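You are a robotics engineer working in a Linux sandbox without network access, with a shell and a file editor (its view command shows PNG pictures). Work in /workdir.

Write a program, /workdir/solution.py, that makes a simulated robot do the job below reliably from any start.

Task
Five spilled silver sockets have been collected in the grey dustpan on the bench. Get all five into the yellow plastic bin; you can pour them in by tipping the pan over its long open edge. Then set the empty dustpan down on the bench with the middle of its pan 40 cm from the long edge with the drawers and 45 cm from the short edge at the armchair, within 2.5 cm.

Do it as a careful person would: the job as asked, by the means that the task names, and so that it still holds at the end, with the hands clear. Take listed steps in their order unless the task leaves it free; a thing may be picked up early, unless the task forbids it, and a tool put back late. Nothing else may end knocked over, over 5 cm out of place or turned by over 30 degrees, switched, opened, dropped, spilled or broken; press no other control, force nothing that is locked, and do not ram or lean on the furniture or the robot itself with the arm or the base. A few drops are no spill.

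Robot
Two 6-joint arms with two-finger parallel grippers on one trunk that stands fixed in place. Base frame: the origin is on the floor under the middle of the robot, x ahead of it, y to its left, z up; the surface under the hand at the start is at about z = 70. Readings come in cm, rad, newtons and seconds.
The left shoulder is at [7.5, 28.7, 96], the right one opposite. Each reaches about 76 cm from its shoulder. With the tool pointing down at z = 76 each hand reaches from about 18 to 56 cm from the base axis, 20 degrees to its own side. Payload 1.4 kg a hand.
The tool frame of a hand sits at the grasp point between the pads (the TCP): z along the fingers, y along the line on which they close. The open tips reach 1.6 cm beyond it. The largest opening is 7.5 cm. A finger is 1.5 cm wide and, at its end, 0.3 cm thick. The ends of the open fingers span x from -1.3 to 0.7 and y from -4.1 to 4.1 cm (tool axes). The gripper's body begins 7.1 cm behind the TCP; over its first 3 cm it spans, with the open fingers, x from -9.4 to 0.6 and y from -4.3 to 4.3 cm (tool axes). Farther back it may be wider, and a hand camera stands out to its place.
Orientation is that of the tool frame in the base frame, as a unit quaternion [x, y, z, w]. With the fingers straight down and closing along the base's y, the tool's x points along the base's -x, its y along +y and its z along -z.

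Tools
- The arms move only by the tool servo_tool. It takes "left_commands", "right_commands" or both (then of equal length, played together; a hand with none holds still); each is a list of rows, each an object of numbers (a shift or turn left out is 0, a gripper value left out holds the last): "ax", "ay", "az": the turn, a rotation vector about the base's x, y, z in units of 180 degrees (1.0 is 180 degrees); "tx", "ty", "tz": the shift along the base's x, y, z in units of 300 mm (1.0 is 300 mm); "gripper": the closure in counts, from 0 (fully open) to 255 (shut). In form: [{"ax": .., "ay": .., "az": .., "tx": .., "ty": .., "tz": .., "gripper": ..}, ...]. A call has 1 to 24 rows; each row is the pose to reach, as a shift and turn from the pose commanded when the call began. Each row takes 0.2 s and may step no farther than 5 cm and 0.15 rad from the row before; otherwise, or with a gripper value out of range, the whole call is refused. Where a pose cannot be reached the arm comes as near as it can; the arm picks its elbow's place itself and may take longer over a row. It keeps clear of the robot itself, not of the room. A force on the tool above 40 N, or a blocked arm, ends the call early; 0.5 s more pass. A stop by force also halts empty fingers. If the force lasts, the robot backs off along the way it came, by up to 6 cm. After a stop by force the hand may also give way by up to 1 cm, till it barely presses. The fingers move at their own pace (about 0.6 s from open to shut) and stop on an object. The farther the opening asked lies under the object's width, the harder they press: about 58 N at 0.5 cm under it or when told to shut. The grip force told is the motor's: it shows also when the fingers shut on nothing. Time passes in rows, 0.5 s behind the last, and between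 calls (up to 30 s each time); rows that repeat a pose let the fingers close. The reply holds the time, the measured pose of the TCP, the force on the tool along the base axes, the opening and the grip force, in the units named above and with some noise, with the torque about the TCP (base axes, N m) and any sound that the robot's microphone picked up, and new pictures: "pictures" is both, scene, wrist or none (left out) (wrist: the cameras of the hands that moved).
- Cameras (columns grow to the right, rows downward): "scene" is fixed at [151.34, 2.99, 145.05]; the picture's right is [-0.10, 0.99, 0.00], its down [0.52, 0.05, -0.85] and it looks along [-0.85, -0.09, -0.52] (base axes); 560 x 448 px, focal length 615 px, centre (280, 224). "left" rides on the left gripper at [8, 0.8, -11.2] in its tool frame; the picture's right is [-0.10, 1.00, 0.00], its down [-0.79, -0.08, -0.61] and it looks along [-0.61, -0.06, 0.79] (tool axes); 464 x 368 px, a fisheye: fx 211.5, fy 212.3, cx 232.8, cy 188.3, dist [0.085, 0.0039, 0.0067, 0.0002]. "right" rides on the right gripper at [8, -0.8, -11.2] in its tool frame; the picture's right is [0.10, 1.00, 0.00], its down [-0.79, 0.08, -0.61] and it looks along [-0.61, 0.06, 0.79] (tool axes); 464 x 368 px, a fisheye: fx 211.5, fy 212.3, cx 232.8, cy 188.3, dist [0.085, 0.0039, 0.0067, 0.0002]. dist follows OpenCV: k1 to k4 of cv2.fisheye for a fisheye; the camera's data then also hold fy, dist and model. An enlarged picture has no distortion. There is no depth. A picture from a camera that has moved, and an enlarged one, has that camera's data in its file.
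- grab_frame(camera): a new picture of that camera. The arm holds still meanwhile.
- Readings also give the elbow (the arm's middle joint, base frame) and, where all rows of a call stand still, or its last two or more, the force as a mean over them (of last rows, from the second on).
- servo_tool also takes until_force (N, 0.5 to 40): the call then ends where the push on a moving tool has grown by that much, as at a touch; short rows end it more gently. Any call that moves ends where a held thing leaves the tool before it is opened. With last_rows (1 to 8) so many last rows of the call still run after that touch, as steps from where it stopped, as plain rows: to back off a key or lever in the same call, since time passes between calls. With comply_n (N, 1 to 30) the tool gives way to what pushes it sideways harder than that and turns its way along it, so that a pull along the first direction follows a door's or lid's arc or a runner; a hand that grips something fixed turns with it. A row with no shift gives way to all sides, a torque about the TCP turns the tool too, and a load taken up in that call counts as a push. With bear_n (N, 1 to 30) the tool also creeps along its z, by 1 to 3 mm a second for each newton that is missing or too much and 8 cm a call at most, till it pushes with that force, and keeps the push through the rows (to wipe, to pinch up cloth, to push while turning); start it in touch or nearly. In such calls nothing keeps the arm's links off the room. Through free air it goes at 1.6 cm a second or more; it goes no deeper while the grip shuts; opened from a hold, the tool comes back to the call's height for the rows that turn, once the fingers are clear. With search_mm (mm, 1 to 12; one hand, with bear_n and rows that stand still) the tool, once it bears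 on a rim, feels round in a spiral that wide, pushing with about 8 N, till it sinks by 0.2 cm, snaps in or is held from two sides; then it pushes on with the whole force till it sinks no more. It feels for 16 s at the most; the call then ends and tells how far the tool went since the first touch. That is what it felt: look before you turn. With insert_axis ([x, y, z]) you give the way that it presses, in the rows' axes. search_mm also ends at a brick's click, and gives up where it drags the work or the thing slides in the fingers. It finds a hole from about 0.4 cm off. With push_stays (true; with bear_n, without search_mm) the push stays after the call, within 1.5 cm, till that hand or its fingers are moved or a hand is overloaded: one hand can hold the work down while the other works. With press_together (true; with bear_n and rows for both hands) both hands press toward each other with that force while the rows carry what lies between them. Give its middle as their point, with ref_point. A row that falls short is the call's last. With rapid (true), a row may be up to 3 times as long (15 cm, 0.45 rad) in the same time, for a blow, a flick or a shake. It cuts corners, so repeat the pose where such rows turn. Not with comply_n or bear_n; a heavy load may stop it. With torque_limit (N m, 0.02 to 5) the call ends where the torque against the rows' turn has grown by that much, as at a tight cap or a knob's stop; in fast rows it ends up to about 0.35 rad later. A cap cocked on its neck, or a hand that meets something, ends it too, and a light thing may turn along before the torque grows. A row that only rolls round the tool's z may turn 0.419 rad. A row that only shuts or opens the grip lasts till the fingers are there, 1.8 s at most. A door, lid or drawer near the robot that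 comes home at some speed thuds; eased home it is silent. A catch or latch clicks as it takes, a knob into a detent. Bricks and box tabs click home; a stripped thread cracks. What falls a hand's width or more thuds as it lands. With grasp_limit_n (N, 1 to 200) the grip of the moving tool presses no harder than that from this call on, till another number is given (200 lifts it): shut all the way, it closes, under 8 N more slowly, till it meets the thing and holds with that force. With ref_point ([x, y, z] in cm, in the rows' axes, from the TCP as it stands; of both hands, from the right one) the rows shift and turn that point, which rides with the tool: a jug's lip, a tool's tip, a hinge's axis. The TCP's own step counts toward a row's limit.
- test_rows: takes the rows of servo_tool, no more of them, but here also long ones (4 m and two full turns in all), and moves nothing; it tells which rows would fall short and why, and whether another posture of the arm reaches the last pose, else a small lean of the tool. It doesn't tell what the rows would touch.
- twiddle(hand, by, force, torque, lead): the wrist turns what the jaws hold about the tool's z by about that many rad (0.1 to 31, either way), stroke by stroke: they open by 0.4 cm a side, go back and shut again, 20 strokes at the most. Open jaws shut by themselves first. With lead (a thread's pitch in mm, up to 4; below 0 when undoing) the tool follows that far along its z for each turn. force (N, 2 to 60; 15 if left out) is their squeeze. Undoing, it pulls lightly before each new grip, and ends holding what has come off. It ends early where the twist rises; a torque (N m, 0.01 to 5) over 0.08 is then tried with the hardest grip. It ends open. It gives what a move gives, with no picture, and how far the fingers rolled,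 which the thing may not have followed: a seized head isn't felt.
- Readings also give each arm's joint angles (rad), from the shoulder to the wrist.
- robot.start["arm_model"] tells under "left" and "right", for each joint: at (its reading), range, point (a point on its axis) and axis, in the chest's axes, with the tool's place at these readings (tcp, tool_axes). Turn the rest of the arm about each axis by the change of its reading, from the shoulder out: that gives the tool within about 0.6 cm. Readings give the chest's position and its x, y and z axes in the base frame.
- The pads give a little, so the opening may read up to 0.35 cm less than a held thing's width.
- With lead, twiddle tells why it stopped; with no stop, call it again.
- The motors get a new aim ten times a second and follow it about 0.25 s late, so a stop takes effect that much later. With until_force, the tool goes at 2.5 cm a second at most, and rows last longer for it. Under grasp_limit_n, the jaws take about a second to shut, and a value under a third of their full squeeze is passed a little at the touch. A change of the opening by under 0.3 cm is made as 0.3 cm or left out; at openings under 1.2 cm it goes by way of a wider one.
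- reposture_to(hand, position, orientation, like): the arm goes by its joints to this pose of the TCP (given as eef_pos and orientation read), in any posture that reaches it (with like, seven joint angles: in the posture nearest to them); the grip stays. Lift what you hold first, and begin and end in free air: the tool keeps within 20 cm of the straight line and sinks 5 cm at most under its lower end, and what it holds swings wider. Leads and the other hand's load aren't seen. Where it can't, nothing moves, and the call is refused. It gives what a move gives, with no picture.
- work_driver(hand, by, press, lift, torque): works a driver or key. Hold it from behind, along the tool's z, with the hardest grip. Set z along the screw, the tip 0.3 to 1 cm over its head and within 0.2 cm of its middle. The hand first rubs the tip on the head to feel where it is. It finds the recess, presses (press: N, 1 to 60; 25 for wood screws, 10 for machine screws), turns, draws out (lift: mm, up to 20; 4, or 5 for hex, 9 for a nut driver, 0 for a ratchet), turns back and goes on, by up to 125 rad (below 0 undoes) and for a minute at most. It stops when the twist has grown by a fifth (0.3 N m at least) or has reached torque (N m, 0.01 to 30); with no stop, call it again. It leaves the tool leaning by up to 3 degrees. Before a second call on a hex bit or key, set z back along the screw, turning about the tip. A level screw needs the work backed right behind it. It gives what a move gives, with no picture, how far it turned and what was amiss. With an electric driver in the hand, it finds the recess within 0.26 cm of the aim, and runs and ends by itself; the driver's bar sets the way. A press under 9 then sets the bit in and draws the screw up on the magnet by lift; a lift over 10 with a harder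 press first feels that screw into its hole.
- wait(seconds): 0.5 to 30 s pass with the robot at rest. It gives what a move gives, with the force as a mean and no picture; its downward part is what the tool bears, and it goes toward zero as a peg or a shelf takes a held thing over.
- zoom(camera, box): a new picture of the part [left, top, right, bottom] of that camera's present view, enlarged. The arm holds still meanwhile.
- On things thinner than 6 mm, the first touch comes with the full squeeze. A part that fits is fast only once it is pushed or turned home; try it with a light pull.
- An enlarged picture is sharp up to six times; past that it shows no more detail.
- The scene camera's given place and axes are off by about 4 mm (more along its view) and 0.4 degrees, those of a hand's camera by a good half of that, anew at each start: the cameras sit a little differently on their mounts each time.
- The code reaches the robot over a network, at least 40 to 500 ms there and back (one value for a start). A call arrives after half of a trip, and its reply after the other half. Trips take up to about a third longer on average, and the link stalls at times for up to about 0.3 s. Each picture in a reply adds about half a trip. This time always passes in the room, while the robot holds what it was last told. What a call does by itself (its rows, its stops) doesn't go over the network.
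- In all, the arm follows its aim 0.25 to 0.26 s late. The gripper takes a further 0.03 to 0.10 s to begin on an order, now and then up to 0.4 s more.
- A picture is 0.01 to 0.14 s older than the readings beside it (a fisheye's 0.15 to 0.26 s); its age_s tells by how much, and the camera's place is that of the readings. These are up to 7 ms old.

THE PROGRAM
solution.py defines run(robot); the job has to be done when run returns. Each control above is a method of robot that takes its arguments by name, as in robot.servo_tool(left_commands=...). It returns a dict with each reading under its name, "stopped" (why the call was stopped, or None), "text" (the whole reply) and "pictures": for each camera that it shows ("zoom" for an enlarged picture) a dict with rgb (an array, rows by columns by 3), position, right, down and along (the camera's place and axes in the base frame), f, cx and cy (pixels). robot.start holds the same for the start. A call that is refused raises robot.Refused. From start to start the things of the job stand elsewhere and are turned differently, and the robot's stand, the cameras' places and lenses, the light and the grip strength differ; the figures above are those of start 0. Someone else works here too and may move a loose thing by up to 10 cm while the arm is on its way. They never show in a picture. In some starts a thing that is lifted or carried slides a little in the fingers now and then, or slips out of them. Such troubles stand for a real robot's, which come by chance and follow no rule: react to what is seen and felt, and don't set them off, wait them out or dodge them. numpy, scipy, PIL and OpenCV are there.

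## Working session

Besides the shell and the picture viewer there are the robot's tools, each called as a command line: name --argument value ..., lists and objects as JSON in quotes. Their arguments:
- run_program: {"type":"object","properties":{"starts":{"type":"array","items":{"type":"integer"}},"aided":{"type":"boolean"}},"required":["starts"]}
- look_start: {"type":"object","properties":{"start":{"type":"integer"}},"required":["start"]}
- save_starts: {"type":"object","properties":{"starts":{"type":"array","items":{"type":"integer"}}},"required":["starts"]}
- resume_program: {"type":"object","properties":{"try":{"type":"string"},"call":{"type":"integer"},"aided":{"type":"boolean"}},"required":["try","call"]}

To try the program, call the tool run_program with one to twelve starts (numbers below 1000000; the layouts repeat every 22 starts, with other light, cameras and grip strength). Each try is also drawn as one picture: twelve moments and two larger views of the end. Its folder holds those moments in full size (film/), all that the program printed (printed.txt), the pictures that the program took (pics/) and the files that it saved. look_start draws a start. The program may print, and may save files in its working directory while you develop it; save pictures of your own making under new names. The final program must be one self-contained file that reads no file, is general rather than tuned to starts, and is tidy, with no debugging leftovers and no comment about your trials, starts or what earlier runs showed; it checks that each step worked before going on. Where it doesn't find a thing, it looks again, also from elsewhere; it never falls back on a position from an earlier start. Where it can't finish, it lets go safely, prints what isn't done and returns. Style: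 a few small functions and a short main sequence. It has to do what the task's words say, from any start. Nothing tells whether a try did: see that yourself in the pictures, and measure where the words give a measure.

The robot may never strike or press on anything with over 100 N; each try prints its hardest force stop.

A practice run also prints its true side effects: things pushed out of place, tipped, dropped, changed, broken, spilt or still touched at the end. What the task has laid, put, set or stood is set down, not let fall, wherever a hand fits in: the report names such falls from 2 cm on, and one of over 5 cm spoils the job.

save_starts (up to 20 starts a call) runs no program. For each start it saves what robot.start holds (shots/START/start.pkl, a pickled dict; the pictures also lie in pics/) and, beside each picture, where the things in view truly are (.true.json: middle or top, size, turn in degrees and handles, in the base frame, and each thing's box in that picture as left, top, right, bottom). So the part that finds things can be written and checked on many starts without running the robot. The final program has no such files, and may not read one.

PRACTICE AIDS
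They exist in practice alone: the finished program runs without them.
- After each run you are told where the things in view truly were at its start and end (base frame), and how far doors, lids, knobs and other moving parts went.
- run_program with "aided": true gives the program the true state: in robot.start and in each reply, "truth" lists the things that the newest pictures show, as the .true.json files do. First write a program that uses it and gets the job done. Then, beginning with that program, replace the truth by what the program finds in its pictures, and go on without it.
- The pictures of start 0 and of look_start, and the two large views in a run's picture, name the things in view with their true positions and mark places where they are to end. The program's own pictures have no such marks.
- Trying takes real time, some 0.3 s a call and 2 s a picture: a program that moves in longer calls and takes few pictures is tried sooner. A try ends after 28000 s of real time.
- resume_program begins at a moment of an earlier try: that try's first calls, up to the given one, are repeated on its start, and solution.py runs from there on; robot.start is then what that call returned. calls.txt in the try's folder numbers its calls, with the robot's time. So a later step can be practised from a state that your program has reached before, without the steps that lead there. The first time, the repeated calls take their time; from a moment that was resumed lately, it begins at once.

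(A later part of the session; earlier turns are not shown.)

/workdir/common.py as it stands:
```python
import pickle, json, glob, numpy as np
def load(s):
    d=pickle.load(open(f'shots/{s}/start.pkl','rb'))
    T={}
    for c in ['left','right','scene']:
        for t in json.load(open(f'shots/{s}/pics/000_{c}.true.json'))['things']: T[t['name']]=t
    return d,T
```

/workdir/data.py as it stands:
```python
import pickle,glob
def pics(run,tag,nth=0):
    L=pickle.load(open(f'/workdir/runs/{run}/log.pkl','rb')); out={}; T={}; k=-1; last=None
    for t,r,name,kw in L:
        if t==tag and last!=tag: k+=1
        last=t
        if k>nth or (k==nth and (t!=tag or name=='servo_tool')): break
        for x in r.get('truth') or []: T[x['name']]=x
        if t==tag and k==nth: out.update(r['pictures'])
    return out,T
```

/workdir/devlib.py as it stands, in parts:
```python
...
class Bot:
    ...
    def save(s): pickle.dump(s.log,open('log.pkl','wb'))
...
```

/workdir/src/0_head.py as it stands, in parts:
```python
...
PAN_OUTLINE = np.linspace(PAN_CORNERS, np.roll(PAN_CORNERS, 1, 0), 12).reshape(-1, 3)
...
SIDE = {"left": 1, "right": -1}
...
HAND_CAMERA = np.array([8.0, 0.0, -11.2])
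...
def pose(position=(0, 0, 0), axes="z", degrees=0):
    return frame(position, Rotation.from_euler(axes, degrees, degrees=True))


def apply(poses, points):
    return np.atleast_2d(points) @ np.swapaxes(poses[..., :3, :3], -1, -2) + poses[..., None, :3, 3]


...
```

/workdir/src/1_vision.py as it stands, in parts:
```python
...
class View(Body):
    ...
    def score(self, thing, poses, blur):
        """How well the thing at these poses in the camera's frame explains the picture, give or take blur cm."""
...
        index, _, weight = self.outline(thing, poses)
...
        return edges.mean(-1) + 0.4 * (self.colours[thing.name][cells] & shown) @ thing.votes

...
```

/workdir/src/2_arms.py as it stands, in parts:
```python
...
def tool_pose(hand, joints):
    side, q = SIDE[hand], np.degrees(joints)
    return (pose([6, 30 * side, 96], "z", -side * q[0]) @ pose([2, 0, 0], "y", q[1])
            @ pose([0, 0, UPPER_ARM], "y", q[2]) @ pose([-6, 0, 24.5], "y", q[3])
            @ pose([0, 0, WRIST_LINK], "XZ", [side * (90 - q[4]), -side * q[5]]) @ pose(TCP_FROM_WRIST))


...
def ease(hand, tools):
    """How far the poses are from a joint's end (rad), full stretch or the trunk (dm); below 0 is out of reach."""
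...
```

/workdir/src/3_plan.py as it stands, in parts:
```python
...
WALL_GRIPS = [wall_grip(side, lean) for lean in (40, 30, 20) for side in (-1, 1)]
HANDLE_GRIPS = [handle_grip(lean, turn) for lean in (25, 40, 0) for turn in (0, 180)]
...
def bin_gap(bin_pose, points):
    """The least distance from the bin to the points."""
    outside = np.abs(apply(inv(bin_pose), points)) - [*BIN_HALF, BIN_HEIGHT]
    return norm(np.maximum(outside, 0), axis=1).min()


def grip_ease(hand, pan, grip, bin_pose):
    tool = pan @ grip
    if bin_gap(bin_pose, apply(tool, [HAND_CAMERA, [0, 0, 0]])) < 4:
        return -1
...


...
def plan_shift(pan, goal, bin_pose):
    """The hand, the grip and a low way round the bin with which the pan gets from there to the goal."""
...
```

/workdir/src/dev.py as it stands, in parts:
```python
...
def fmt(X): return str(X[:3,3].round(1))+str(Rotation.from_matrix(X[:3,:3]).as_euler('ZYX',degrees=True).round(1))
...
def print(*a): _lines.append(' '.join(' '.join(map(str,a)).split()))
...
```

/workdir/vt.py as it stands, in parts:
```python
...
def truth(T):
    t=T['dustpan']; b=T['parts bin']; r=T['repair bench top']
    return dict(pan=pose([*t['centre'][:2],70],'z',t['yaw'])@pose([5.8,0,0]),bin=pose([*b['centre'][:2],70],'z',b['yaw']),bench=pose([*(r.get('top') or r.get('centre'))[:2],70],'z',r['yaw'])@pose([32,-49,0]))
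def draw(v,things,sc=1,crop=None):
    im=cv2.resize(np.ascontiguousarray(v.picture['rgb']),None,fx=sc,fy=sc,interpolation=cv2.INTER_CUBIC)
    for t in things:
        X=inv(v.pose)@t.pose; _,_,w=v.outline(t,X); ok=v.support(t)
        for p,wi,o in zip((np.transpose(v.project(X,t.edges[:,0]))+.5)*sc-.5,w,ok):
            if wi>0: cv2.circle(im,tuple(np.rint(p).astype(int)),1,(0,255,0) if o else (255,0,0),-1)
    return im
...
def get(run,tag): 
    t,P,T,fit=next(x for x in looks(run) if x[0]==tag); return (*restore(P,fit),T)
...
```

```bash
cd /workdir && cat > t_plan2.py <<'E'
import sys,time; exec(open('src/0_head.py').read()+open('src/2_arms.py').read()+open('src/3_plan.py').read())
np.set_printoptions(precision=2,suppress=True,linewidth=200)
pan=pose([54.1,4.7,70],'z',-54.3); B=pose([61.1,-18.2,70],'z',125); goal=np.array([69.6,15,70])
print(bin_gap(B,apply(pan,PAN_OUTLINE)))
for p in (pan,pose(goal,'z',-54),pose(goal,'z',-35)):
    print(np.array([[grip_ease(h,p,g,B) for g in HANDLE_GRIPS+WALL_GRIPS] for h in SIDE]),bin_gap(B,apply(p,PAN_OUTLINE)))
print(plan_shift(pan,goal,B) is None)
for q in ([-.3,.5,.95,1.47,np.pi/2,.9],[-.3,.5,.95,1.47,np.pi/2,-.9]):
    t=tool_pose('right',q); print(t[:3,3],apply(t,HAND_CAMERA),t[:3,:3]@[-.61,0,.79],ease('right',t))
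E
python t_plan2.py; head -4 runs/013_start61/log.txt | cut -c1-220
```

```text
3.925420244356066
[[ 0.98 -0.31  0.89 -0.32  0.43 -0.39  0.81 -0.55  0.82 -0.38  0.73 -0.26]
 [-1.11 -1.35 -1.32 -1.56 -0.82 -1.04  1.1  -2.59  0.71 -2.23  0.29 -1.85]] 3.925420244356066
[[ 0.11 -0.06  0.49 -0.07 -0.54 -0.13  0.73 -2.04  0.46 -1.73  0.18 -1.41]
 [-2.82 -3.   -2.98 -3.17 -2.61 -2.77 -0.66 -4.42 -1.06 -4.05 -1.48 -3.66]] 4.172959093416454
[[ 0.59 -0.52  1.14 -0.55 -0.32 -0.56  0.21 -1.4   0.12 -1.16  0.   -0.93]
 [-2.11 -2.04 -2.06 -2.04 -2.25 -2.12 -0.36 -4.06 -0.76 -3.7  -1.18 -3.31]] 6.47884281831779
False
[ 46.06 -38.78 104.03] [[ 40.92 -30.63 113.87]] [ 0.38 -0.62 -0.69] 0.05984450140946618
[ 44.02 -45.38 104.03] [[ 35.18 -49.2  113.87]] [ 0.66  0.3  -0.69] 0.05984450140946618
#1 left 7 t 2.0 [ 20.8 26.1 110.5] F [ 0 -3 2] open 7.5
#2 right 10 t 4.7 [ 20.6 -26.3 110.4] F [-1 1 2] open 7.5
watch ok pan [47.2 6.4 70. ][-45.1 0. 0. ] bin [ 61.1 -18. ] 125 [[86, 78, 74], [70, 64, 70]] ERR [-0.9 0.8 0. 0. 0. -0.1] [-1.4 0.8] goal [89.7 -5.6] corner True
#6 right 14 t 23.1 [35.2 8.2 92.5] F [-2 -4 0] open 4.51
```

```bash
cd /workdir && python - <<'E'
exec(open('vt.py').read())
V,th,T=get('013_start61','watch'); G=truth(T); B=th[0].pose@inv(G['pan'])@G['bench']; ims=[]
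print(fmt(th[2].pose),fmt(B))
for X in (th[2].pose,B): print([round(float(v.score(th[2],inv(v.pose)@X,.3)),3) for v in V.values()])
for v in V.values():
    v.picture=dict(v.picture); im=v.picture['rgb'].copy(); m=v.colours['bench']; im[m]=im[m]*.8+[0,0,50]; v.picture['rgb']=im; ims.append(draw(v,th))
Image.fromarray(np.hstack([np.pad(a,((0,448-len(a)),(0,0),(0,0))) for a in ims])).save('pics/m0.png')
E
```

```text
[ 92.2 -65.8  70. ][-46.   0.   0.] [ 73.3 -45.3  70. ][-45.1   0.    0. ]
[0.615, 0.172, 0.228]
[0.143, 0.119, 0.37]
```

View /workdir/pics/m0.png

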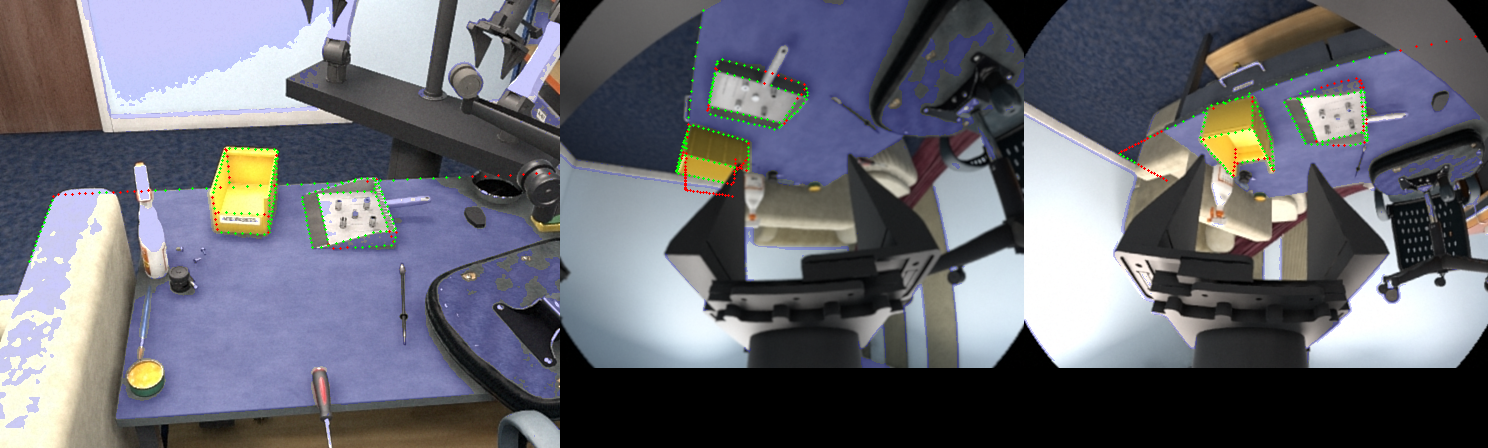

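```bash
cd /workdir && ls && cat src/0_head.py src/1_vision.py
```

```text
build.sh
common.py
data.py
devlib.py
kin.py
kin2.py
lg.sh
main.py
meas.py
mont.py
pics
runs
s1.py
s2.py
s3.py
s4.py
shots
solution.py
src
start0
summ.py
t_look.py
t_mem.py
t_plan.py
t_plan2.py
t_survey.py
vt.py
"""Pours the sockets from the dustpan into the yellow bin, then sets the pan down at the asked place.

Lengths are in cm and poses are 4x4 matrices in the base frame. The pan's frame lies under the middle of
its pan with x toward the open edge. The bench's frame lies at the corner where the drawer edge meets
the armchair edge, with x along the drawer edge toward the armchair and y across the bench.
"""
import cv2
import numpy as np
from numpy.linalg import inv, norm
from scipy import ndimage
from scipy.optimize import least_squares
from scipy.spatial import KDTree
from scipy.spatial.transform import Rotation

BENCH_Z = 70.0
GOAL_ON_BENCH = np.array([-45.0, 40.0, 0.0])
BIN_HALF = np.array([7.3, 11.6])
BIN_HEIGHT = 12.5
WALL_WIDTH, HANDLE_WIDTH = 0.3, 2.2
HOVER_HEIGHT, SAFE_HEIGHT = 11.0, 20.0
PAN_CORNERS = np.array([[11.4, -12.2, 0], [11.4, 12.2, 0], [-10.2, 12.2, 0], [-23, 0, 5], [-10.2, -12.2, 0]])
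PAN_OUTLINE = np.linspace(PAN_CORNERS, np.roll(PAN_CORNERS, 1, 0), 12).reshape(-1, 3)

DIRECTIONS = 12
FIXED = [0] * 6
SCENE_CAMERA_SLACK = [0.4] * 3 + [0.007] * 3
HAND_CAMERA_SLACK = [0.8] * 3 + [0.06] * 3
ANYWHERE = [17, 24, 0, 0, 0, 1.6]
NEARBY = [5, 5, 0, 0, 0, 0.3]
IN_HAND = [1.2] * 3 + [0.09] * 3

SIDE = {"left": 1, "right": -1}
OTHER = {"left": "right", "right": "left"}
JOINT_LOW = np.array([-2.58, -1.53, 0.04, -1.53, 0.04, -2.05])
JOINT_HIGH = np.array([3.01, 2.05, 3.05, 1.53, 3.10, 2.05])
UPPER_ARM, FOREARM, ELBOW_BEND, WRIST_LINK = 26.4, 25.22, 0.2402, 7.4
TCP_FROM_WRIST = np.array([4.41, 0.0, 16.63])
HAND_CAMERA = np.array([8.0, 0.0, -11.2])
WATCH_JOINTS = np.array([0.25, -0.6, 1.75, 1.47, np.pi / 2, 0.0])
VIEWPOINTS = np.array([[0, 0, 0, 0, 0, 0], [-0.3, 0.3, -0.2, 0, 0, 0], [0.3, 0.3, -0.3, 0, 0, 0]])
TRUNK_FRONT, TRUNK_BOTTOM, TRUNK_TOP = 17.0, 80.5, 86.0


class Failed(Exception):
    """A step did not work."""


# ---------------------------------------------------------------- geometry

def frame(position, rotation):
    """The pose, or stack of poses, with this position and rotation."""
    position, matrix = np.asarray(position, float), rotation.as_matrix()
    out = np.zeros(np.broadcast_shapes(position.shape[:-1], matrix.shape[:-2]) + (4, 4))
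    out[..., :3, :3], out[..., :3, 3], out[..., 3, 3] = matrix, position, 1
    return out


def pose(position=(0, 0, 0), axes="z", degrees=0):
    return frame(position, Rotation.from_euler(axes, degrees, degrees=True))


def apply(poses, points):
    return np.atleast_2d(points) @ np.swapaxes(poses[..., :3, :3], -1, -2) + poses[..., None, :3, 3]


def nudged(start, change):
    """The pose shifted by change[:3] and turned in place by the rotation vector change[3:]."""
    turn = Rotation.from_rotvec(change[..., 3:]) * Rotation.from_matrix(start[:3, :3])
    return frame(start[:3, 3] + change[..., :3], turn)


def difference(start, end):
    turn = Rotation.from_matrix(end[:3, :3] @ start[:3, :3].T)
    return np.r_[end[:3, 3] - start[:3, 3], turn.as_rotvec()]


def heading(of):
    return np.degrees(np.arctan2(of[1, 0], of[0, 0]))




# ---------------------------------------------------------------- seeing

def grid(xs, ys, zs=0):
    return np.stack(np.meshgrid(xs, ys, zs), -1).reshape(-1, 3).astype(float)


def edge(*corners, facing=(0, 0, 0), step=2.0):
    """Samples of an edge: each is a point, a point a little farther along, and the side from which it shows."""
    samples = []
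    for start, end in zip(np.array(corners, float), np.array(corners[1:], float)):
        count = int(np.ceil(norm(end - start) / step))
        points = np.linspace(start, end, 2 * count + 1)[1::2]
        samples += [(point, point + (end - start) / count / 10, facing) for point in points]
    return np.array(samples)


def both_sides(*edges, mirror=(1, -1, 1)):
    return [*edges, *[samples * mirror for samples in edges]]


class Body:
    """Something with an estimated pose, which lies within about its slack (cm, rad) of the expected one."""

    def expect(self, where, slack):
        self.expected, self.pose, self.slack = where, where, np.array(slack, float)

    def search(self, score, count):
        """Takes on the best-scoring pose: tries many, then improves ever fewer of them in ever smaller steps."""
        def rated(changes, blur):
            parts = np.array_split(changes.reshape(-1, 6), changes.size // 3000 + 1)
            scores = np.concatenate([score(nudged(self.expected, part), blur) for part in parts])
            return scores.reshape(changes.shape[:-1]) - 0.004 * ((changes / (self.slack + 1e-4)) ** 2).sum(-1)

        random, start = np.random.default_rng(0), difference(self.expected, self.pose)
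        tries = random.uniform(-2, 2, (count, 6)) * self.slack
        best = tries[np.argsort(-rated(tries, 2.5))]
        step = np.minimum(np.repeat([0.7, 0.045], 3), self.slack)
        for blur, kept in zip(np.geomspace(2.0, 0.25, 10), np.geomspace(count / 50, 5, 10).astype(int)):
            strides = np.linspace(0, 1.5, count // 5 // kept)[:, None, None] * step * blur
            tries = np.vstack([start, best])[:kept] + strides * random.normal(size=(len(strides), kept, 6))
            scores = rated(tries, blur)
            best = tries[scores.argmax(0), np.arange(kept)][np.argsort(-scores.max(0))]
        self.pose = nudged(self.expected, best[0])


class Thing(Body):
    """A rigid thing, known by its edges and by points that have its colour or lack it."""

    def __init__(self, name, edges, coloured, uncoloured=()):
        self.name, self.edges = name, np.concatenate(edges)
        self.spots = np.vstack([coloured, *uncoloured])
        self.votes = np.where(np.arange(len(self.spots)) < len(coloured), 1, -2) / len(coloured)

    def find(self, views, count):
        self.search(lambda poses, blur: sum(view.score(self, inv(view.pose) @ poses, blur) for view in views), count)


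def pan_model():
    edges = [edge((-10.1, -12.1, 4.8), (-10.1, 12.1, 4.8)),
             edge((11.35, -12.1, 0.1), (11.35, 12.1, 0.1)),
             edge((7, -12, 0.7), (7, 12, 0.7), facing=(0, 0, 1)),
             edge((-10.25, -12.2, 0.1), (-10.25, 12.2, 0.1), facing=(-1, 0, 0)),
             edge((-10, -12, 0.4), (-10, 12, 0.4), facing=(1, 0, 0)),
             *both_sides(edge((-10.1, 12.13, 0.4), (-10.1, 12.13, 4.8), (-5.07, 12.13, 4.8), (10.1, 12.13, 0.36)),
                         edge((-10.2, 12.25, 0.1), (7, 12.25, 0.1), facing=(0, 1, 0)),
                         edge((-10, 12, 0.4), (6, 12, 0.4), facing=(0, -1, 0)))]
    return Thing("pan", edges, np.vstack([grid([-8, -2, 5], [-10, -7, 7, 10], 0.5), grid([-21, -18, -15, -12], 0, 4.8)]))


def bin_model():
    edges = [edge((-7.3, 11.6, 12.4), (7.3, 11.6, 12.4)), edge((-7, -11.4, 6.8), (7, -11.4, 6.8)),
             *both_sides(edge((-6.8, 11.3, 0), (6.8, 11.3, 0), facing=(0, 1, 0))),
             *both_sides(edge((6.9, -11.2, 0), (6.9, 11.2, 0), facing=(1, 0, 0)),
                         edge((6.85, 11.2, 0), (7.3, 11.6, 12.4), (7.3, -11.6, 12.4), (6.85, -11.2, 0)), mirror=(-1, 1, 1))]
    return Thing("bin", edges, grid([-6, 0, 6], [-9, -3, 3, 9], [1.5, 9]))


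def bench_model():
    xs, ys = np.geomspace(1, 120, 10), np.geomspace(1, 70, 9)
    return Thing("bench", [edge((-150, 0, 0), (-30, 0, 0), step=4), edge((-30, 0, 0), (0, 0, 0), (0, 30, 0))],
                 grid(-xs, ys), [grid(-xs, [-1.5, -6, -16]), grid(xs[:4], ys[:7]), grid(range(7, 40, 4), range(3, 70, 6))])


class View(Body):
    """A picture, its edges and colours, and the pose of its camera."""

    def __init__(self, picture):
        self.picture, self.on_hand = picture, "dist" in picture
        axes = Rotation.from_matrix(np.column_stack([picture["right"], picture["down"], picture["along"]]))
        self.stated = frame(picture["position"], axes)
        self.expect(self.stated, HAND_CAMERA_SLACK if self.on_hand else SCENE_CAMERA_SLACK)
        self.rgb = cv2.GaussianBlur(np.asarray(picture["rgb"], np.float32), (0, 0), 0.7)
        self.map_edges()
        self.map_colours()

    def map_edges(self):
        """For each direction and pixel: how far off the nearest edge running that way is, there and round about."""
        layers = np.dstack([self.rgb[..., 1], 128 + 3 * (self.rgb[..., ::2] - self.rgb[..., 1:2]).clip(-42, 42)])
        edges = cv2.Canny(layers.astype(np.uint8), 30, 60, L2gradient=True) > 0
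        down, right = np.gradient(layers, axis=(0, 1))
        turn = np.angle(-ndimage.gaussian_filter(((right + 1j * down) ** 2).sum(-1), 1.0))
        blanks = [~edges | (np.cos(turn - 2 * np.pi * i / DIRECTIONS) < 0.85) for i in range(DIRECTIONS)]
        self.edge_pixels = [KDTree(np.argwhere(~blank)[:, ::-1]) for blank in blanks]
        self.gaps = np.array([cv2.convertScaleAbs(cv2.distanceTransform(np.uint8(blank), cv2.DIST_L2, 3)) for blank in blanks])
        self.usual_gaps = np.array([cv2.blur(np.minimum(gaps, 60), (41, 41)) for gaps in self.gaps])

    def map_colours(self):
        """Masks of each thing's colour, judged against the commonest colour in front of the robot: the bench's."""
        levels = np.log(cv2.GaussianBlur(self.rgb, (0, 0), 0.8) + 4)
        shade = np.dstack([levels[..., ::2] - levels[..., 1:2], levels[..., 1] / 12])
        cells, shown = self.cells(*self.project(inv(self.pose), grid(range(40, 110, 3), range(-30, 35, 3), BENCH_Z)))
        ahead = shade[cells][shown & (self.rgb[cells][:, 1] > 70)]
        alike = np.abs(ahead[:, None] - ahead).max(-1) < 0.02
        self.shade = shade - np.median(ahead[alike[alike.sum(1).argmax()]], axis=0)
        red, blue, light = np.moveaxis(self.shade, -1, 0)
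        self.colours = {"bench": np.abs(self.shade).max(-1) < 0.04,
                        "pan": np.abs(self.shade - [0.07, 0, 0.02]).max(-1) < 0.042,
                        "bin": (blue < -0.25) & (red < 0.5) & (light > -0.02)}

    def project(self, poses, points):
        """The columns and rows of the points of something that has these poses in the camera's frame."""
        lens, points = self.picture, np.asarray(points, poses.dtype)
        x, y, z = np.moveaxis(poses[..., :3, :3] @ points.T + poses[..., :3, 3:], -2, 0)
        if self.on_hand:
            off_axis = np.sqrt(x * x + y * y + 1e-9)
            angle = np.minimum(np.arctan2(off_axis, z), 1.5)
            scale = angle * np.polyval(np.array([*lens["dist"][::-1], 1], x.dtype), angle * angle) / off_axis
        else:
            scale = 1 / np.maximum(z, 1)
        return x * scale * lens["f"] + (lens["cx"] - 0.5), y * scale * lens.get("fy", lens["f"]) + (lens["cy"] - 0.5)

    def cells(self, columns, rows):
        """The index of these pixels in the maps, and whether they lie in the picture."""
        row, column = rows.clip(0, self.rgb.shape[0] - 1), columns.clip(0, self.rgb.shape[1] - 1)
        return ((row + 0.5).astype(int), (column + 0.5).astype(int)), (row == rows) & (column == columns)

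    def outline(self, thing, poses):
        """For the thing's edge samples at these poses in the camera's frame: map index, direction and weight."""
        points, onward, facing = np.moveaxis(thing.edges, 1, 0)
        pixels = self.project(poses, points)
        right, down = np.subtract(self.project(poses, onward), pixels)
        direction = np.arctan2(down, right)
        cells, shown = self.cells(*pixels)
        shown &= inv(poses)[..., :3, 3] @ facing.T >= (points * facing).sum(1)
        index = (np.rint(direction * (DIRECTIONS / np.pi)).astype(int) % DIRECTIONS, *cells)
        return index, direction, shown * np.minimum(2.5 * np.sqrt(right * right + down * down), 1)

    def score(self, thing, poses, blur):
        """How well the thing at these poses in the camera's frame explains the picture, give or take blur cm."""
        poses, reach = poses.astype(np.float32), np.float32(4.5 * blur)
        index, _, weight = self.outline(thing, poses)
        edges = weight * (np.exp(self.gaps[index] / -reach) - 1 / (1 + self.usual_gaps[index] * (2 / reach)))
        cells, shown = self.cells(*self.project(poses, thing.spots))
        return edges.mean(-1) + 0.4 * (self.colours[thing.name][cells] & shown) @ thing.votes

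    def align(self, things):
        self.search(lambda poses, blur: sum(self.score(thing, inv(poses) @ thing.pose, blur) for thing in things), 1500)

    def matches(self, thing, reach):
        """For each of the thing's edge samples: the nearest edge pixel, and its normal, weighted by nearness."""
        index, direction, weight = self.outline(thing, inv(self.pose) @ thing.pose)
        weight = weight * np.maximum(1 - (self.gaps[index] / reach) ** 2, 0)
        pixels = np.column_stack([index[2], index[1]])
        for way in np.unique(index[0][weight > 0]):
            tree = self.edge_pixels[way]
            pixels[index[0] == way] = tree.data[tree.query(pixels[index[0] == way])[1]]
        return pixels.T, np.array([-np.sin(direction), np.cos(direction)]) * weight

    def support(self, thing):
        """For each of the thing's edge samples, whether the picture has an edge there."""
        index, _, weight = self.outline(thing, inv(self.pose) @ thing.pose)
        return (weight > 0.2) & (self.gaps[index] < 2)


def adjust(views, things):
    """Moves cameras and things within their slack till the things' edges lie on those in the pictures."""
    loose = [body for body in views + things if body.slack.any()]
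    slack = np.array([body.slack for body in loose])
    changes = np.array([difference(body.expected, body.pose) for body in loose])

    def misfit(amounts):
        changes[slack > 0] = amounts * slack[slack > 0]
        for body, change in zip(loose, changes):
            body.pose = nudged(body.expected, change)
        return np.concatenate([amounts] + [
            ((view.project(inv(view.pose) @ thing.pose, thing.edges[:, 0]) - pixels) * normals).sum(0) / 2
            for view, thing, pixels, normals in pairs])

    for reach in (8, 5, 4, 3, 3):
        pairs = [(view, thing, *view.matches(thing, reach)) for view in views for thing in things]
        misfit(least_squares(misfit, changes[slack > 0] / slack[slack > 0], method="lm", ftol=1e-2).x)


class Eyes:
    """Keeps track of the pan, the bin and the bench."""

    def __init__(self, robot):
        self.robot, self.views, self.trusted = robot, {}, {}
        self.things = self.pan, self.bin, self.bench = [pan_model(), bin_model(), bench_model()]

    def view(self, camera):
        """A new picture; a camera that has not moved since the last good look keeps its correction."""
        view, last = View(self.robot.grab_frame(camera=camera)["pictures"][camera]), self.trusted.get(camera)
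        if last and (np.abs(difference(last.stated, view.stated)) < np.repeat([0.3, 0.01], 3)).all():
            view.expect(view.stated @ inv(last.stated) @ last.pose, FIXED)
        return view

    def look(self, hands, effort):
        """Fits the things to new pictures from the scene camera and these hands; tells whether they show."""
        self.views = {camera: self.view(camera) for camera in ("scene", *hands)}
        views, loose = list(self.views.values()), [thing for thing in self.things if thing.slack.any()]
        moved = [view for view in views[1:] if view.slack.any()]
        if moved:
            for thing in loose:
                thing.find([view for view in views if view not in moved], effort)
            for view in moved:
                view.align(self.things)
        for thing in loose:
            thing.find(views, effort)
        adjust(views, self.things)
        shown = all(max(view.support(thing).mean() for view in views) > 0.4 for thing in (self.pan, self.bin))
        if not (shown and (self.bench not in loose or self.corner_shows())):
            return False
        self.trusted.update(self.views)
        self.bench.expect(self.bench.pose, FIXED)
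        return True

    def survey(self):
        """Finds the pan and the bin anywhere and, till it is known, the bench's corner."""
        for thing in (self.pan, self.bin):
            thing.expect(pose([52, 0, BENCH_Z]), ANYWHERE)
        if not self.trusted:
            self.bench.expect(pose([45, -45, BENCH_Z], "z", -80), [25, 15, 0, 0, 0, 0.5])
        return self.look(SIDE, 16000)

    def corner_shows(self):
        short = self.bench.edges[:, 0, 1] > 0
        support = np.array([view.support(self.bench) for view in self.views.values()])
        things = apply(inv(self.bench.pose), [self.pan.pose[:3, 3], self.bin.pose[:3, 3]])
        return support[:, short].sum() >= 8 and support[:, ~short].sum() >= 25 and (things[:, :2] * [-1, 1] > 2).all()

    def recheck(self):
        """Finds the standing pan and the bin near where they were."""
        for thing in (self.pan, self.bin):
            thing.expect(pose([*thing.pose[:2, 3], BENCH_Z], "z", heading(thing.pose)), NEARBY)
        return self.look(SIDE, 4000)

    def follow(self, pan, free_hand):
        """Finds the held pan near this pose, and the bin near where it was."""
        self.pan.expect(pan, IN_HAND)
        self.bin.expect(self.bin.pose, NEARBY)
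        return self.look([free_hand], 4000)

    def goal(self):
        return apply(self.bench.pose, GOAL_ON_BENCH)[0]

    def as_read(self, hand):
        """Turns true poses near this hand into those that its readings would give."""
        return self.views[hand].stated @ inv(self.views[hand].pose)
```

```bash
cd /workdir && cat src/2_arms.py src/3_plan.py src/4_steps.py
```

```text
# ---------------------------------------------------------------- arms

def tool_pose(hand, joints):
    side, q = SIDE[hand], np.degrees(joints)
    return (pose([6, 30 * side, 96], "z", -side * q[0]) @ pose([2, 0, 0], "y", q[1])
            @ pose([0, 0, UPPER_ARM], "y", q[2]) @ pose([-6, 0, 24.5], "y", q[3])
            @ pose([0, 0, WRIST_LINK], "XZ", [side * (90 - q[4]), -side * q[5]]) @ pose(TCP_FROM_WRIST))


def joint_angles(hand, tools):
    """The joints for these tool poses, and how many cm of stretch the arm has left."""
    side, axes = SIDE[hand], tools[..., :3, :3]
    wrist = tools[..., :3, 3] - axes @ TCP_FROM_WRIST - [6, 30 * side, 96]
    swing = np.arctan2(wrist[..., 1], wrist[..., 0])
    cos, sin = np.cos(swing)[..., None], np.sin(swing)[..., None]
    outward, across = cos * axes[..., 0, :] + sin * axes[..., 1, :], cos * axes[..., 1, :] - sin * axes[..., 0, :]
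    pitch = np.arctan2(outward[..., 2], axes[..., 2, 2]) % (2 * np.pi)
    out = norm(wrist[..., :2], axis=-1) - 2 - WRIST_LINK * np.sin(pitch)
    up = wrist[..., 2] - WRIST_LINK * np.cos(pitch)
    span = np.hypot(out, up)
    bend = np.arccos(np.clip((span ** 2 - UPPER_ARM ** 2 - FOREARM ** 2) / (2 * UPPER_ARM * FOREARM), -1, 1))
    shoulder = np.arctan2(out, up) - np.arctan2(FOREARM * np.sin(bend), UPPER_ARM + FOREARM * np.cos(bend))
    elbow = bend + ELBOW_BEND
    yaw = np.pi / 2 + side * np.arcsin(np.clip(across[..., 2], -1, 1))
    roll = -side * np.arctan2(across[..., 0], across[..., 1])
    joints = np.stack([-side * swing, shoulder, elbow, pitch - shoulder - elbow, yaw, roll], -1)
    return joints, UPPER_ARM + FOREARM - span


def ease(hand, tools):
    """How far the poses are from a joint's end (rad), full stretch or the trunk (dm); below 0 is out of reach."""
    joints, stretch = joint_angles(hand, tools)
    parts = apply(tools, [HAND_CAMERA, -TCP_FROM_WRIST])
    height = parts[..., 2] - np.clip(parts[..., 2], TRUNK_BOTTOM, TRUNK_TOP)
    gap = (np.hypot(np.maximum(parts[..., 0] - TRUNK_FRONT, 0), height) - [2.5, 4.5]).min(-1)
    return np.minimum(np.minimum(joints - JOINT_LOW, JOINT_HIGH - joints).min(-1), np.minimum(stretch, gap) / 10)


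def nearest_joints(hand, tool):
    return joint_angles(hand, tool)[0].clip(JOINT_LOW + [0.03, 0.03, 0.45, 0.03, 0.03, 0.03], JOINT_HIGH - 0.03)


class Arms:
    """Moves the hands. A hand's aim is where it would be if no load made it sag."""

    def __init__(self, robot):
        self.robot, self.readings = robot, robot.start
        self.aim = {hand: self.tool(hand) for hand in SIDE}

    def tool(self, hand):
        return frame(self.readings[hand + "_eef_pos"], Rotation.from_quat(self.readings[hand + "_orientation"]))

    def opening(self, hand):
        return self.readings[hand + "_opening"]

    def play(self, hand, path, opening=None):
        """Commands one pose a row; fails if the hand is stopped or loses what it holds."""
        grip = {} if opening is None else {"gripper": round(255 * (1 - opening / 7.5))}
        for part in np.array_split(path, len(path) // 24 + 1):
            changes = [difference(self.aim[hand], aim) / np.repeat([30, np.pi], 3) for aim in part]
            rows = [dict(zip(("tx", "ty", "tz", "ax", "ay", "az"), change.tolist()), **grip) for change in changes]
            self.readings = self.robot.servo_tool(**{hand + "_commands": rows})
            self.aim[hand] = self.tool(hand) if self.readings["stopped"] else part[-1]
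            if self.readings["stopped"]:
                raise Failed(self.readings["stopped"])

    def move(self, hand, *stops, pace=0.8, opening=None, loaded=True):
        """Goes through the poses in straight lines, aiming off by the present sag unless the load comes off."""
        sag = difference(self.tool(hand), self.aim[hand]) * loaded
        path = [self.aim[hand]]
        for stop in stops:
            change = difference(path[-1], tool_pose(hand, nearest_joints(hand, nudged(stop, sag))))
            count = int(max(norm(change[:3]) / 5, norm(change[3:]) / 0.15) / pace) + 1
            path += list(nudged(path[-1], np.linspace(0, change, count + 1)[1:]))
        self.play(hand, path[1:] + path[-1:], opening)

    def swing(self, hand, joints, opening):
        """Goes a long way with an empty hand, turning all joints evenly."""
        way = np.linspace(nearest_joints(hand, self.aim[hand]), joints, 7)[1:]
        self.move(hand, *[tool_pose(hand, between) for between in way], opening=opening, loaded=False)
        self.aim[hand] = self.tool(hand)

    def grip(self, hand, opening):
        self.play(hand, [self.aim[hand]] * 3, opening)

    def park(self, hand, joints=WATCH_JOINTS):
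        """Takes the empty hand up and back to where its camera overlooks the bench."""
        if np.abs(nearest_joints(hand, self.tool(hand)) - joints).max() > 0.12:
            rise = BENCH_Z + SAFE_HEIGHT - self.tool(hand)[2, 3]
            if rise > 0:
                self.move(hand, *[hover(self.tool(hand), rise * part) for part in (0.2, 0.4, 1)], pace=0.4, loaded=False)
            self.swing(hand, joints, 7.5)
# ---------------------------------------------------------------- planning

def wall_grip(side, lean):
    """The tool in the pan's frame, pinching the back wall to one side of the handle."""
    return pose([-10.1, 7 * side, 2.5], "ZY", [-90 * side, 180 - lean])


def handle_grip(lean, turn):
    return pose([-15.5, 0, 4.3], "YZ", [180 - lean, turn])


WALL_GRIPS = [wall_grip(side, lean) for lean in (40, 30, 20) for side in (-1, 1)]
HANDLE_GRIPS = [handle_grip(lean, turn) for lean in (25, 40, 0) for turn in (0, 180)]
CARRY_TILT = (-8, 8)
POUR_STAGES = [(CARRY_TILT, 7), ((-3, 28), 3.5), ((10, 28), 1.5), ((21, 28), 1.5), ((30, 28), 1.5), ((41, 28), 1.5)]


def hover(tool, height):
    """A pose over a grip; near the trunk it is shifted the way the fingers lean, so that the camera passes."""
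    ahead = -tool[:2, 0] / norm(tool[:2, 0])
    shift = np.clip(1.4 * (TRUNK_FRONT + 7 - apply(tool, HAND_CAMERA)[0, 0]), 0, min(height, 7))
    return pose([*ahead * shift, height]) @ tool


def tilted(position, yaw, tilt, grip):
    """The pan pitched toward its open edge and rolled toward the side at which it is gripped."""
    return pose(position, "ZYX", [yaw, tilt[0], -np.sign(round(grip[1, 3] / 7)) * tilt[1]])


def over_bin(bin_pose, yaw, tilt, grip, height):
    """The pan with the lower end of its open edge this high over the bin's rim, just short of the middle."""
    spout = np.array([11.0, 11.0 * np.sign(grip[1, 3]), 0])
    lead = apply(pose(degrees=yaw), spout * [0.12, 0.05, 0])[0]
    return tilted(bin_pose[:3, 3] + [0, 0, BIN_HEIGHT + height] - lead, yaw, tilt, grip) @ pose(-spout)


def bin_gap(bin_pose, points):
    """The least distance from the bin to the points."""
    outside = np.abs(apply(inv(bin_pose), points)) - [*BIN_HALF, BIN_HEIGHT]
    return norm(np.maximum(outside, 0), axis=1).min()


def grip_ease(hand, pan, grip, bin_pose):
    tool = pan @ grip
    if bin_gap(bin_pose, apply(tool, [HAND_CAMERA, [0, 0, 0]])) < 4:
        return -1
    return ease(hand, np.array([hover(tool, height) for height in (0, 3, 6, HOVER_HEIGHT)])).min()


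def pour_yaw(hand, grip, pan, bin_pose):
    """A heading at which this grip can pour, keeping the pan over the free space that it comes from."""
    toward = bin_pose[:2, 3] - pan[:2, 3]
    wanted = np.degrees(np.arctan2(toward[1], toward[0])) - 30 * np.sign(grip[1, 3])
    for yaw in wanted + np.array(sorted(range(-50, 51, 5), key=abs)):
        pans = [over_bin(bin_pose, yaw, tilt, grip, height + 3) for tilt, height in POUR_STAGES]
        if ease(hand, np.array(pans) @ grip).min() > 0.15:
            return yaw
    return None


def plan_pour(pan, bin_pose):
    """The hand and grip with which the pan can be taken from there and poured, or None."""
    for grip in WALL_GRIPS:
        for hand in SIDE:
            if grip_ease(hand, pan, grip, bin_pose) > 0.1 and pour_yaw(hand, grip, pan, bin_pose) is not None:
                return hand, grip
    return None


def passable(hand, pans, grip, bin_pose, room):
    """Whether the hand can carry the pan through these poses and keep this far from the bin."""
    way = np.concatenate([nudged(a, np.outer(np.linspace(0, 1, 9), difference(a, b))) for a, b in zip(pans, pans[1:])])
    return ease(hand, way @ grip).min() > 0.15 and bin_gap(bin_pose, apply(way, PAN_OUTLINE).reshape(-1, 3)) > room


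def plan_landing(hand, grip, now, goal, home, bin_pose):
    """A way down to the goal or, where this grip cannot get there, to the nearest place toward home."""
    toward_shoulder = np.array([6, 30 * SIDE[hand], BENCH_Z]) - goal
    toward_shoulder /= norm(toward_shoulder)
    spots = [goal + short * toward_shoulder for short in range(0, 7, 2)] + list(np.linspace(goal, home[:3, 3], 7)[1:])
    for room in (3, 1.5):
        for spot in spots:
            for turn in sorted(range(-25, 26, 5), key=abs):
                place = pose(spot, "z", heading(home) + turn)
                for inward in (0, 3, 6):
                    way = [pose(inward * toward_shoulder + [0, 0, BIN_HEIGHT + 4]) @ place, pose([0, 0, 4]) @ place, place]
                    if passable(hand, [now] + way, grip, bin_pose, room):
                        return way
    return None


def plan_shift(pan, goal, bin_pose):
    """The hand, the grip and a low way round the bin with which the pan gets from there to the goal."""
    up, middle = np.array([0, 0, 3.5]), (pan[:3, 3] + goal) / 2
    aside = (middle - bin_pose[:3, 3]) / norm(middle - bin_pose[:3, 3])
    for room in (2.5, 1.0, 0.2):
        for turn in sorted(range(-20, 21, 5), key=abs):
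            place = pose(goal, "z", heading(pan) + turn)
            for detour in (0, 4, 8):
                way = [pose(up) @ pan, pose(middle + up + detour * aside, "z", heading(place)), pose(up) @ place, place]
                for grip in HANDLE_GRIPS + WALL_GRIPS:
                    for hand in SIDE:
                        if (min(grip_ease(hand, end, grip, bin_pose) for end in (pan, place)) > 0.1
                                and passable(hand, way, grip, bin_pose, room)):
                            return hand, grip, way
    return None


# ---------------------------------------------------------------- steps

def look_round(arms, eyes):
    """Takes both hands clear and finds the things, from other viewpoints if need be."""
    for change in VIEWPOINTS:
        for hand in sorted(SIDE, key=lambda hand: arms.tool(hand)[2, 3]):
            arms.park(hand, WATCH_JOINTS + change)
        if (eyes.trusted and eyes.recheck()) or eyes.survey():
            return
    raise Failed("the dustpan, the bin or the bench's corner is not to be seen")


def has_moved(before, after):
    return norm(apply(before, PAN_CORNERS) - apply(after, PAN_CORNERS), axis=1).max() > 2.5


class Hold:
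    """The pan in one hand, from taking it to letting it go."""

    def __init__(self, arms, eyes, hand, grip):
        self.arms, self.eyes, self.hand, self.grip = arms, eyes, hand, grip
        self.home, self.width = eyes.pan.pose, WALL_WIDTH if abs(grip[1, 3]) > 1 else HANDLE_WIDTH
        self.take()

    def take(self):
        """Goes over the grip, corrects by the hand's own camera, goes down and shuts on the pan."""
        arms, eyes, hand, bin_before = self.arms, self.eyes, self.hand, self.eyes.bin.pose
        arms.swing(hand, nearest_joints(hand, hover(self.home @ self.grip, SAFE_HEIGHT)), self.width + 4.2)
        to_reading = np.eye(4)
        for _ in range(2):
            arms.move(hand, to_reading @ hover(eyes.pan.pose @ self.grip, HOVER_HEIGHT), pace=0.4)
            if not eyes.recheck() or has_moved(self.home, eyes.pan.pose) or norm((bin_before - eyes.bin.pose)[:3, 3]) > 2:
                raise Failed("the dustpan or the bin is no longer where it was")
            to_reading = eyes.as_read(hand)
        for heights in ((7, 4.5), (0,)):
            arms.move(hand, *[to_reading @ hover(eyes.pan.pose @ self.grip, height) for height in heights], pace=0.25)
        self.tool = inv(eyes.pan.pose) @ arms.tool(hand)
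        arms.grip(hand, 0)
        if not 0.4 * self.width < arms.opening(hand) < self.width + 0.5:
            arms.grip(hand, self.width + 4.2)
            raise Failed("the fingers missed the dustpan")

    def carry(self, *pans, pace):
        """Takes the pan through these poses, then sees how it now sits in the fingers."""
        self.arms.move(self.hand, *[pan @ self.tool for pan in pans], pace=pace)
        tool = self.arms.tool(self.hand)
        if self.arms.opening(self.hand) < 0.4 * self.width:
            raise Failed("the dustpan slipped out of the fingers")
        if any(self.eyes.follow(tool @ inv(self.tool), OTHER[self.hand]) for _ in range(2)):
            self.tool = inv(self.eyes.pan.pose) @ tool
        return tool @ inv(self.tool)

    def set_down(self, way):
        """Follows the way to its end on the bench, lets the bench take the weight and opens."""
        for stop in way[:-1]:
            self.carry(stop, pace=0.35)
        self.carry(pose([0, 0, 1]) @ way[-1], pace=0.15)
        self.arms.move(self.hand, pose([0, 0, -0.3]) @ way[-1] @ self.tool, pace=0.15, loaded=False)
        self.arms.grip(self.hand, self.width + 4.2)


def empty_pan(arms, eyes):
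    """Lifts the pan, pours over one end of its open edge into the bin, and sets it down at or near the goal."""
    hand, grip = plan_pour(eyes.pan.pose, eyes.bin.pose)
    hold = Hold(arms, eyes, hand, grip)
    for height in (5, 7, SAFE_HEIGHT):
        raised = hover(hold.home @ grip, height) @ inv(grip)
        pan = hold.carry(tilted(raised[:3, 3], heading(hold.home), CARRY_TILT, grip), pace=0.2)
    yaw = pour_yaw(hand, grip, hold.home, eyes.bin.pose)
    for tilt, height in POUR_STAGES:
        for _ in range(3):
            pan = hold.carry(over_bin(eyes.bin.pose, yaw, tilt, grip, height), pace=0.2)
            if norm(difference(pan, over_bin(eyes.bin.pose, yaw, tilt, grip, height))[:2]) < 2.5:
                break
    pan = hold.carry(*[over_bin(eyes.bin.pose, yaw, tilt, grip, 7) for tilt in ((20, 20), (0, 0))], pace=0.5)
    hold.set_down(plan_landing(hand, grip, over_bin(eyes.bin.pose, yaw, (0, 0), grip, 7), eyes.goal(), hold.home, eyes.bin.pose))


def shift_pan(arms, eyes):
    hand, grip, way = plan_shift(eyes.pan.pose, eyes.goal(), eyes.bin.pose)
    Hold(arms, eyes, hand, grip).set_down(way)


def run(robot):
    arms, eyes, poured = Arms(robot), Eyes(robot), False
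    for _ in range(8):
        try:
            look_round(arms, eyes)
            if not poured:
                empty_pan(arms, eyes)
                poured = True
            elif norm(eyes.pan.pose[:3, 3] - eyes.goal()) > 1.0:
                shift_pan(arms, eyes)
            else:
                return
        except Failed as trouble:
            print("Trouble:", trouble)
```

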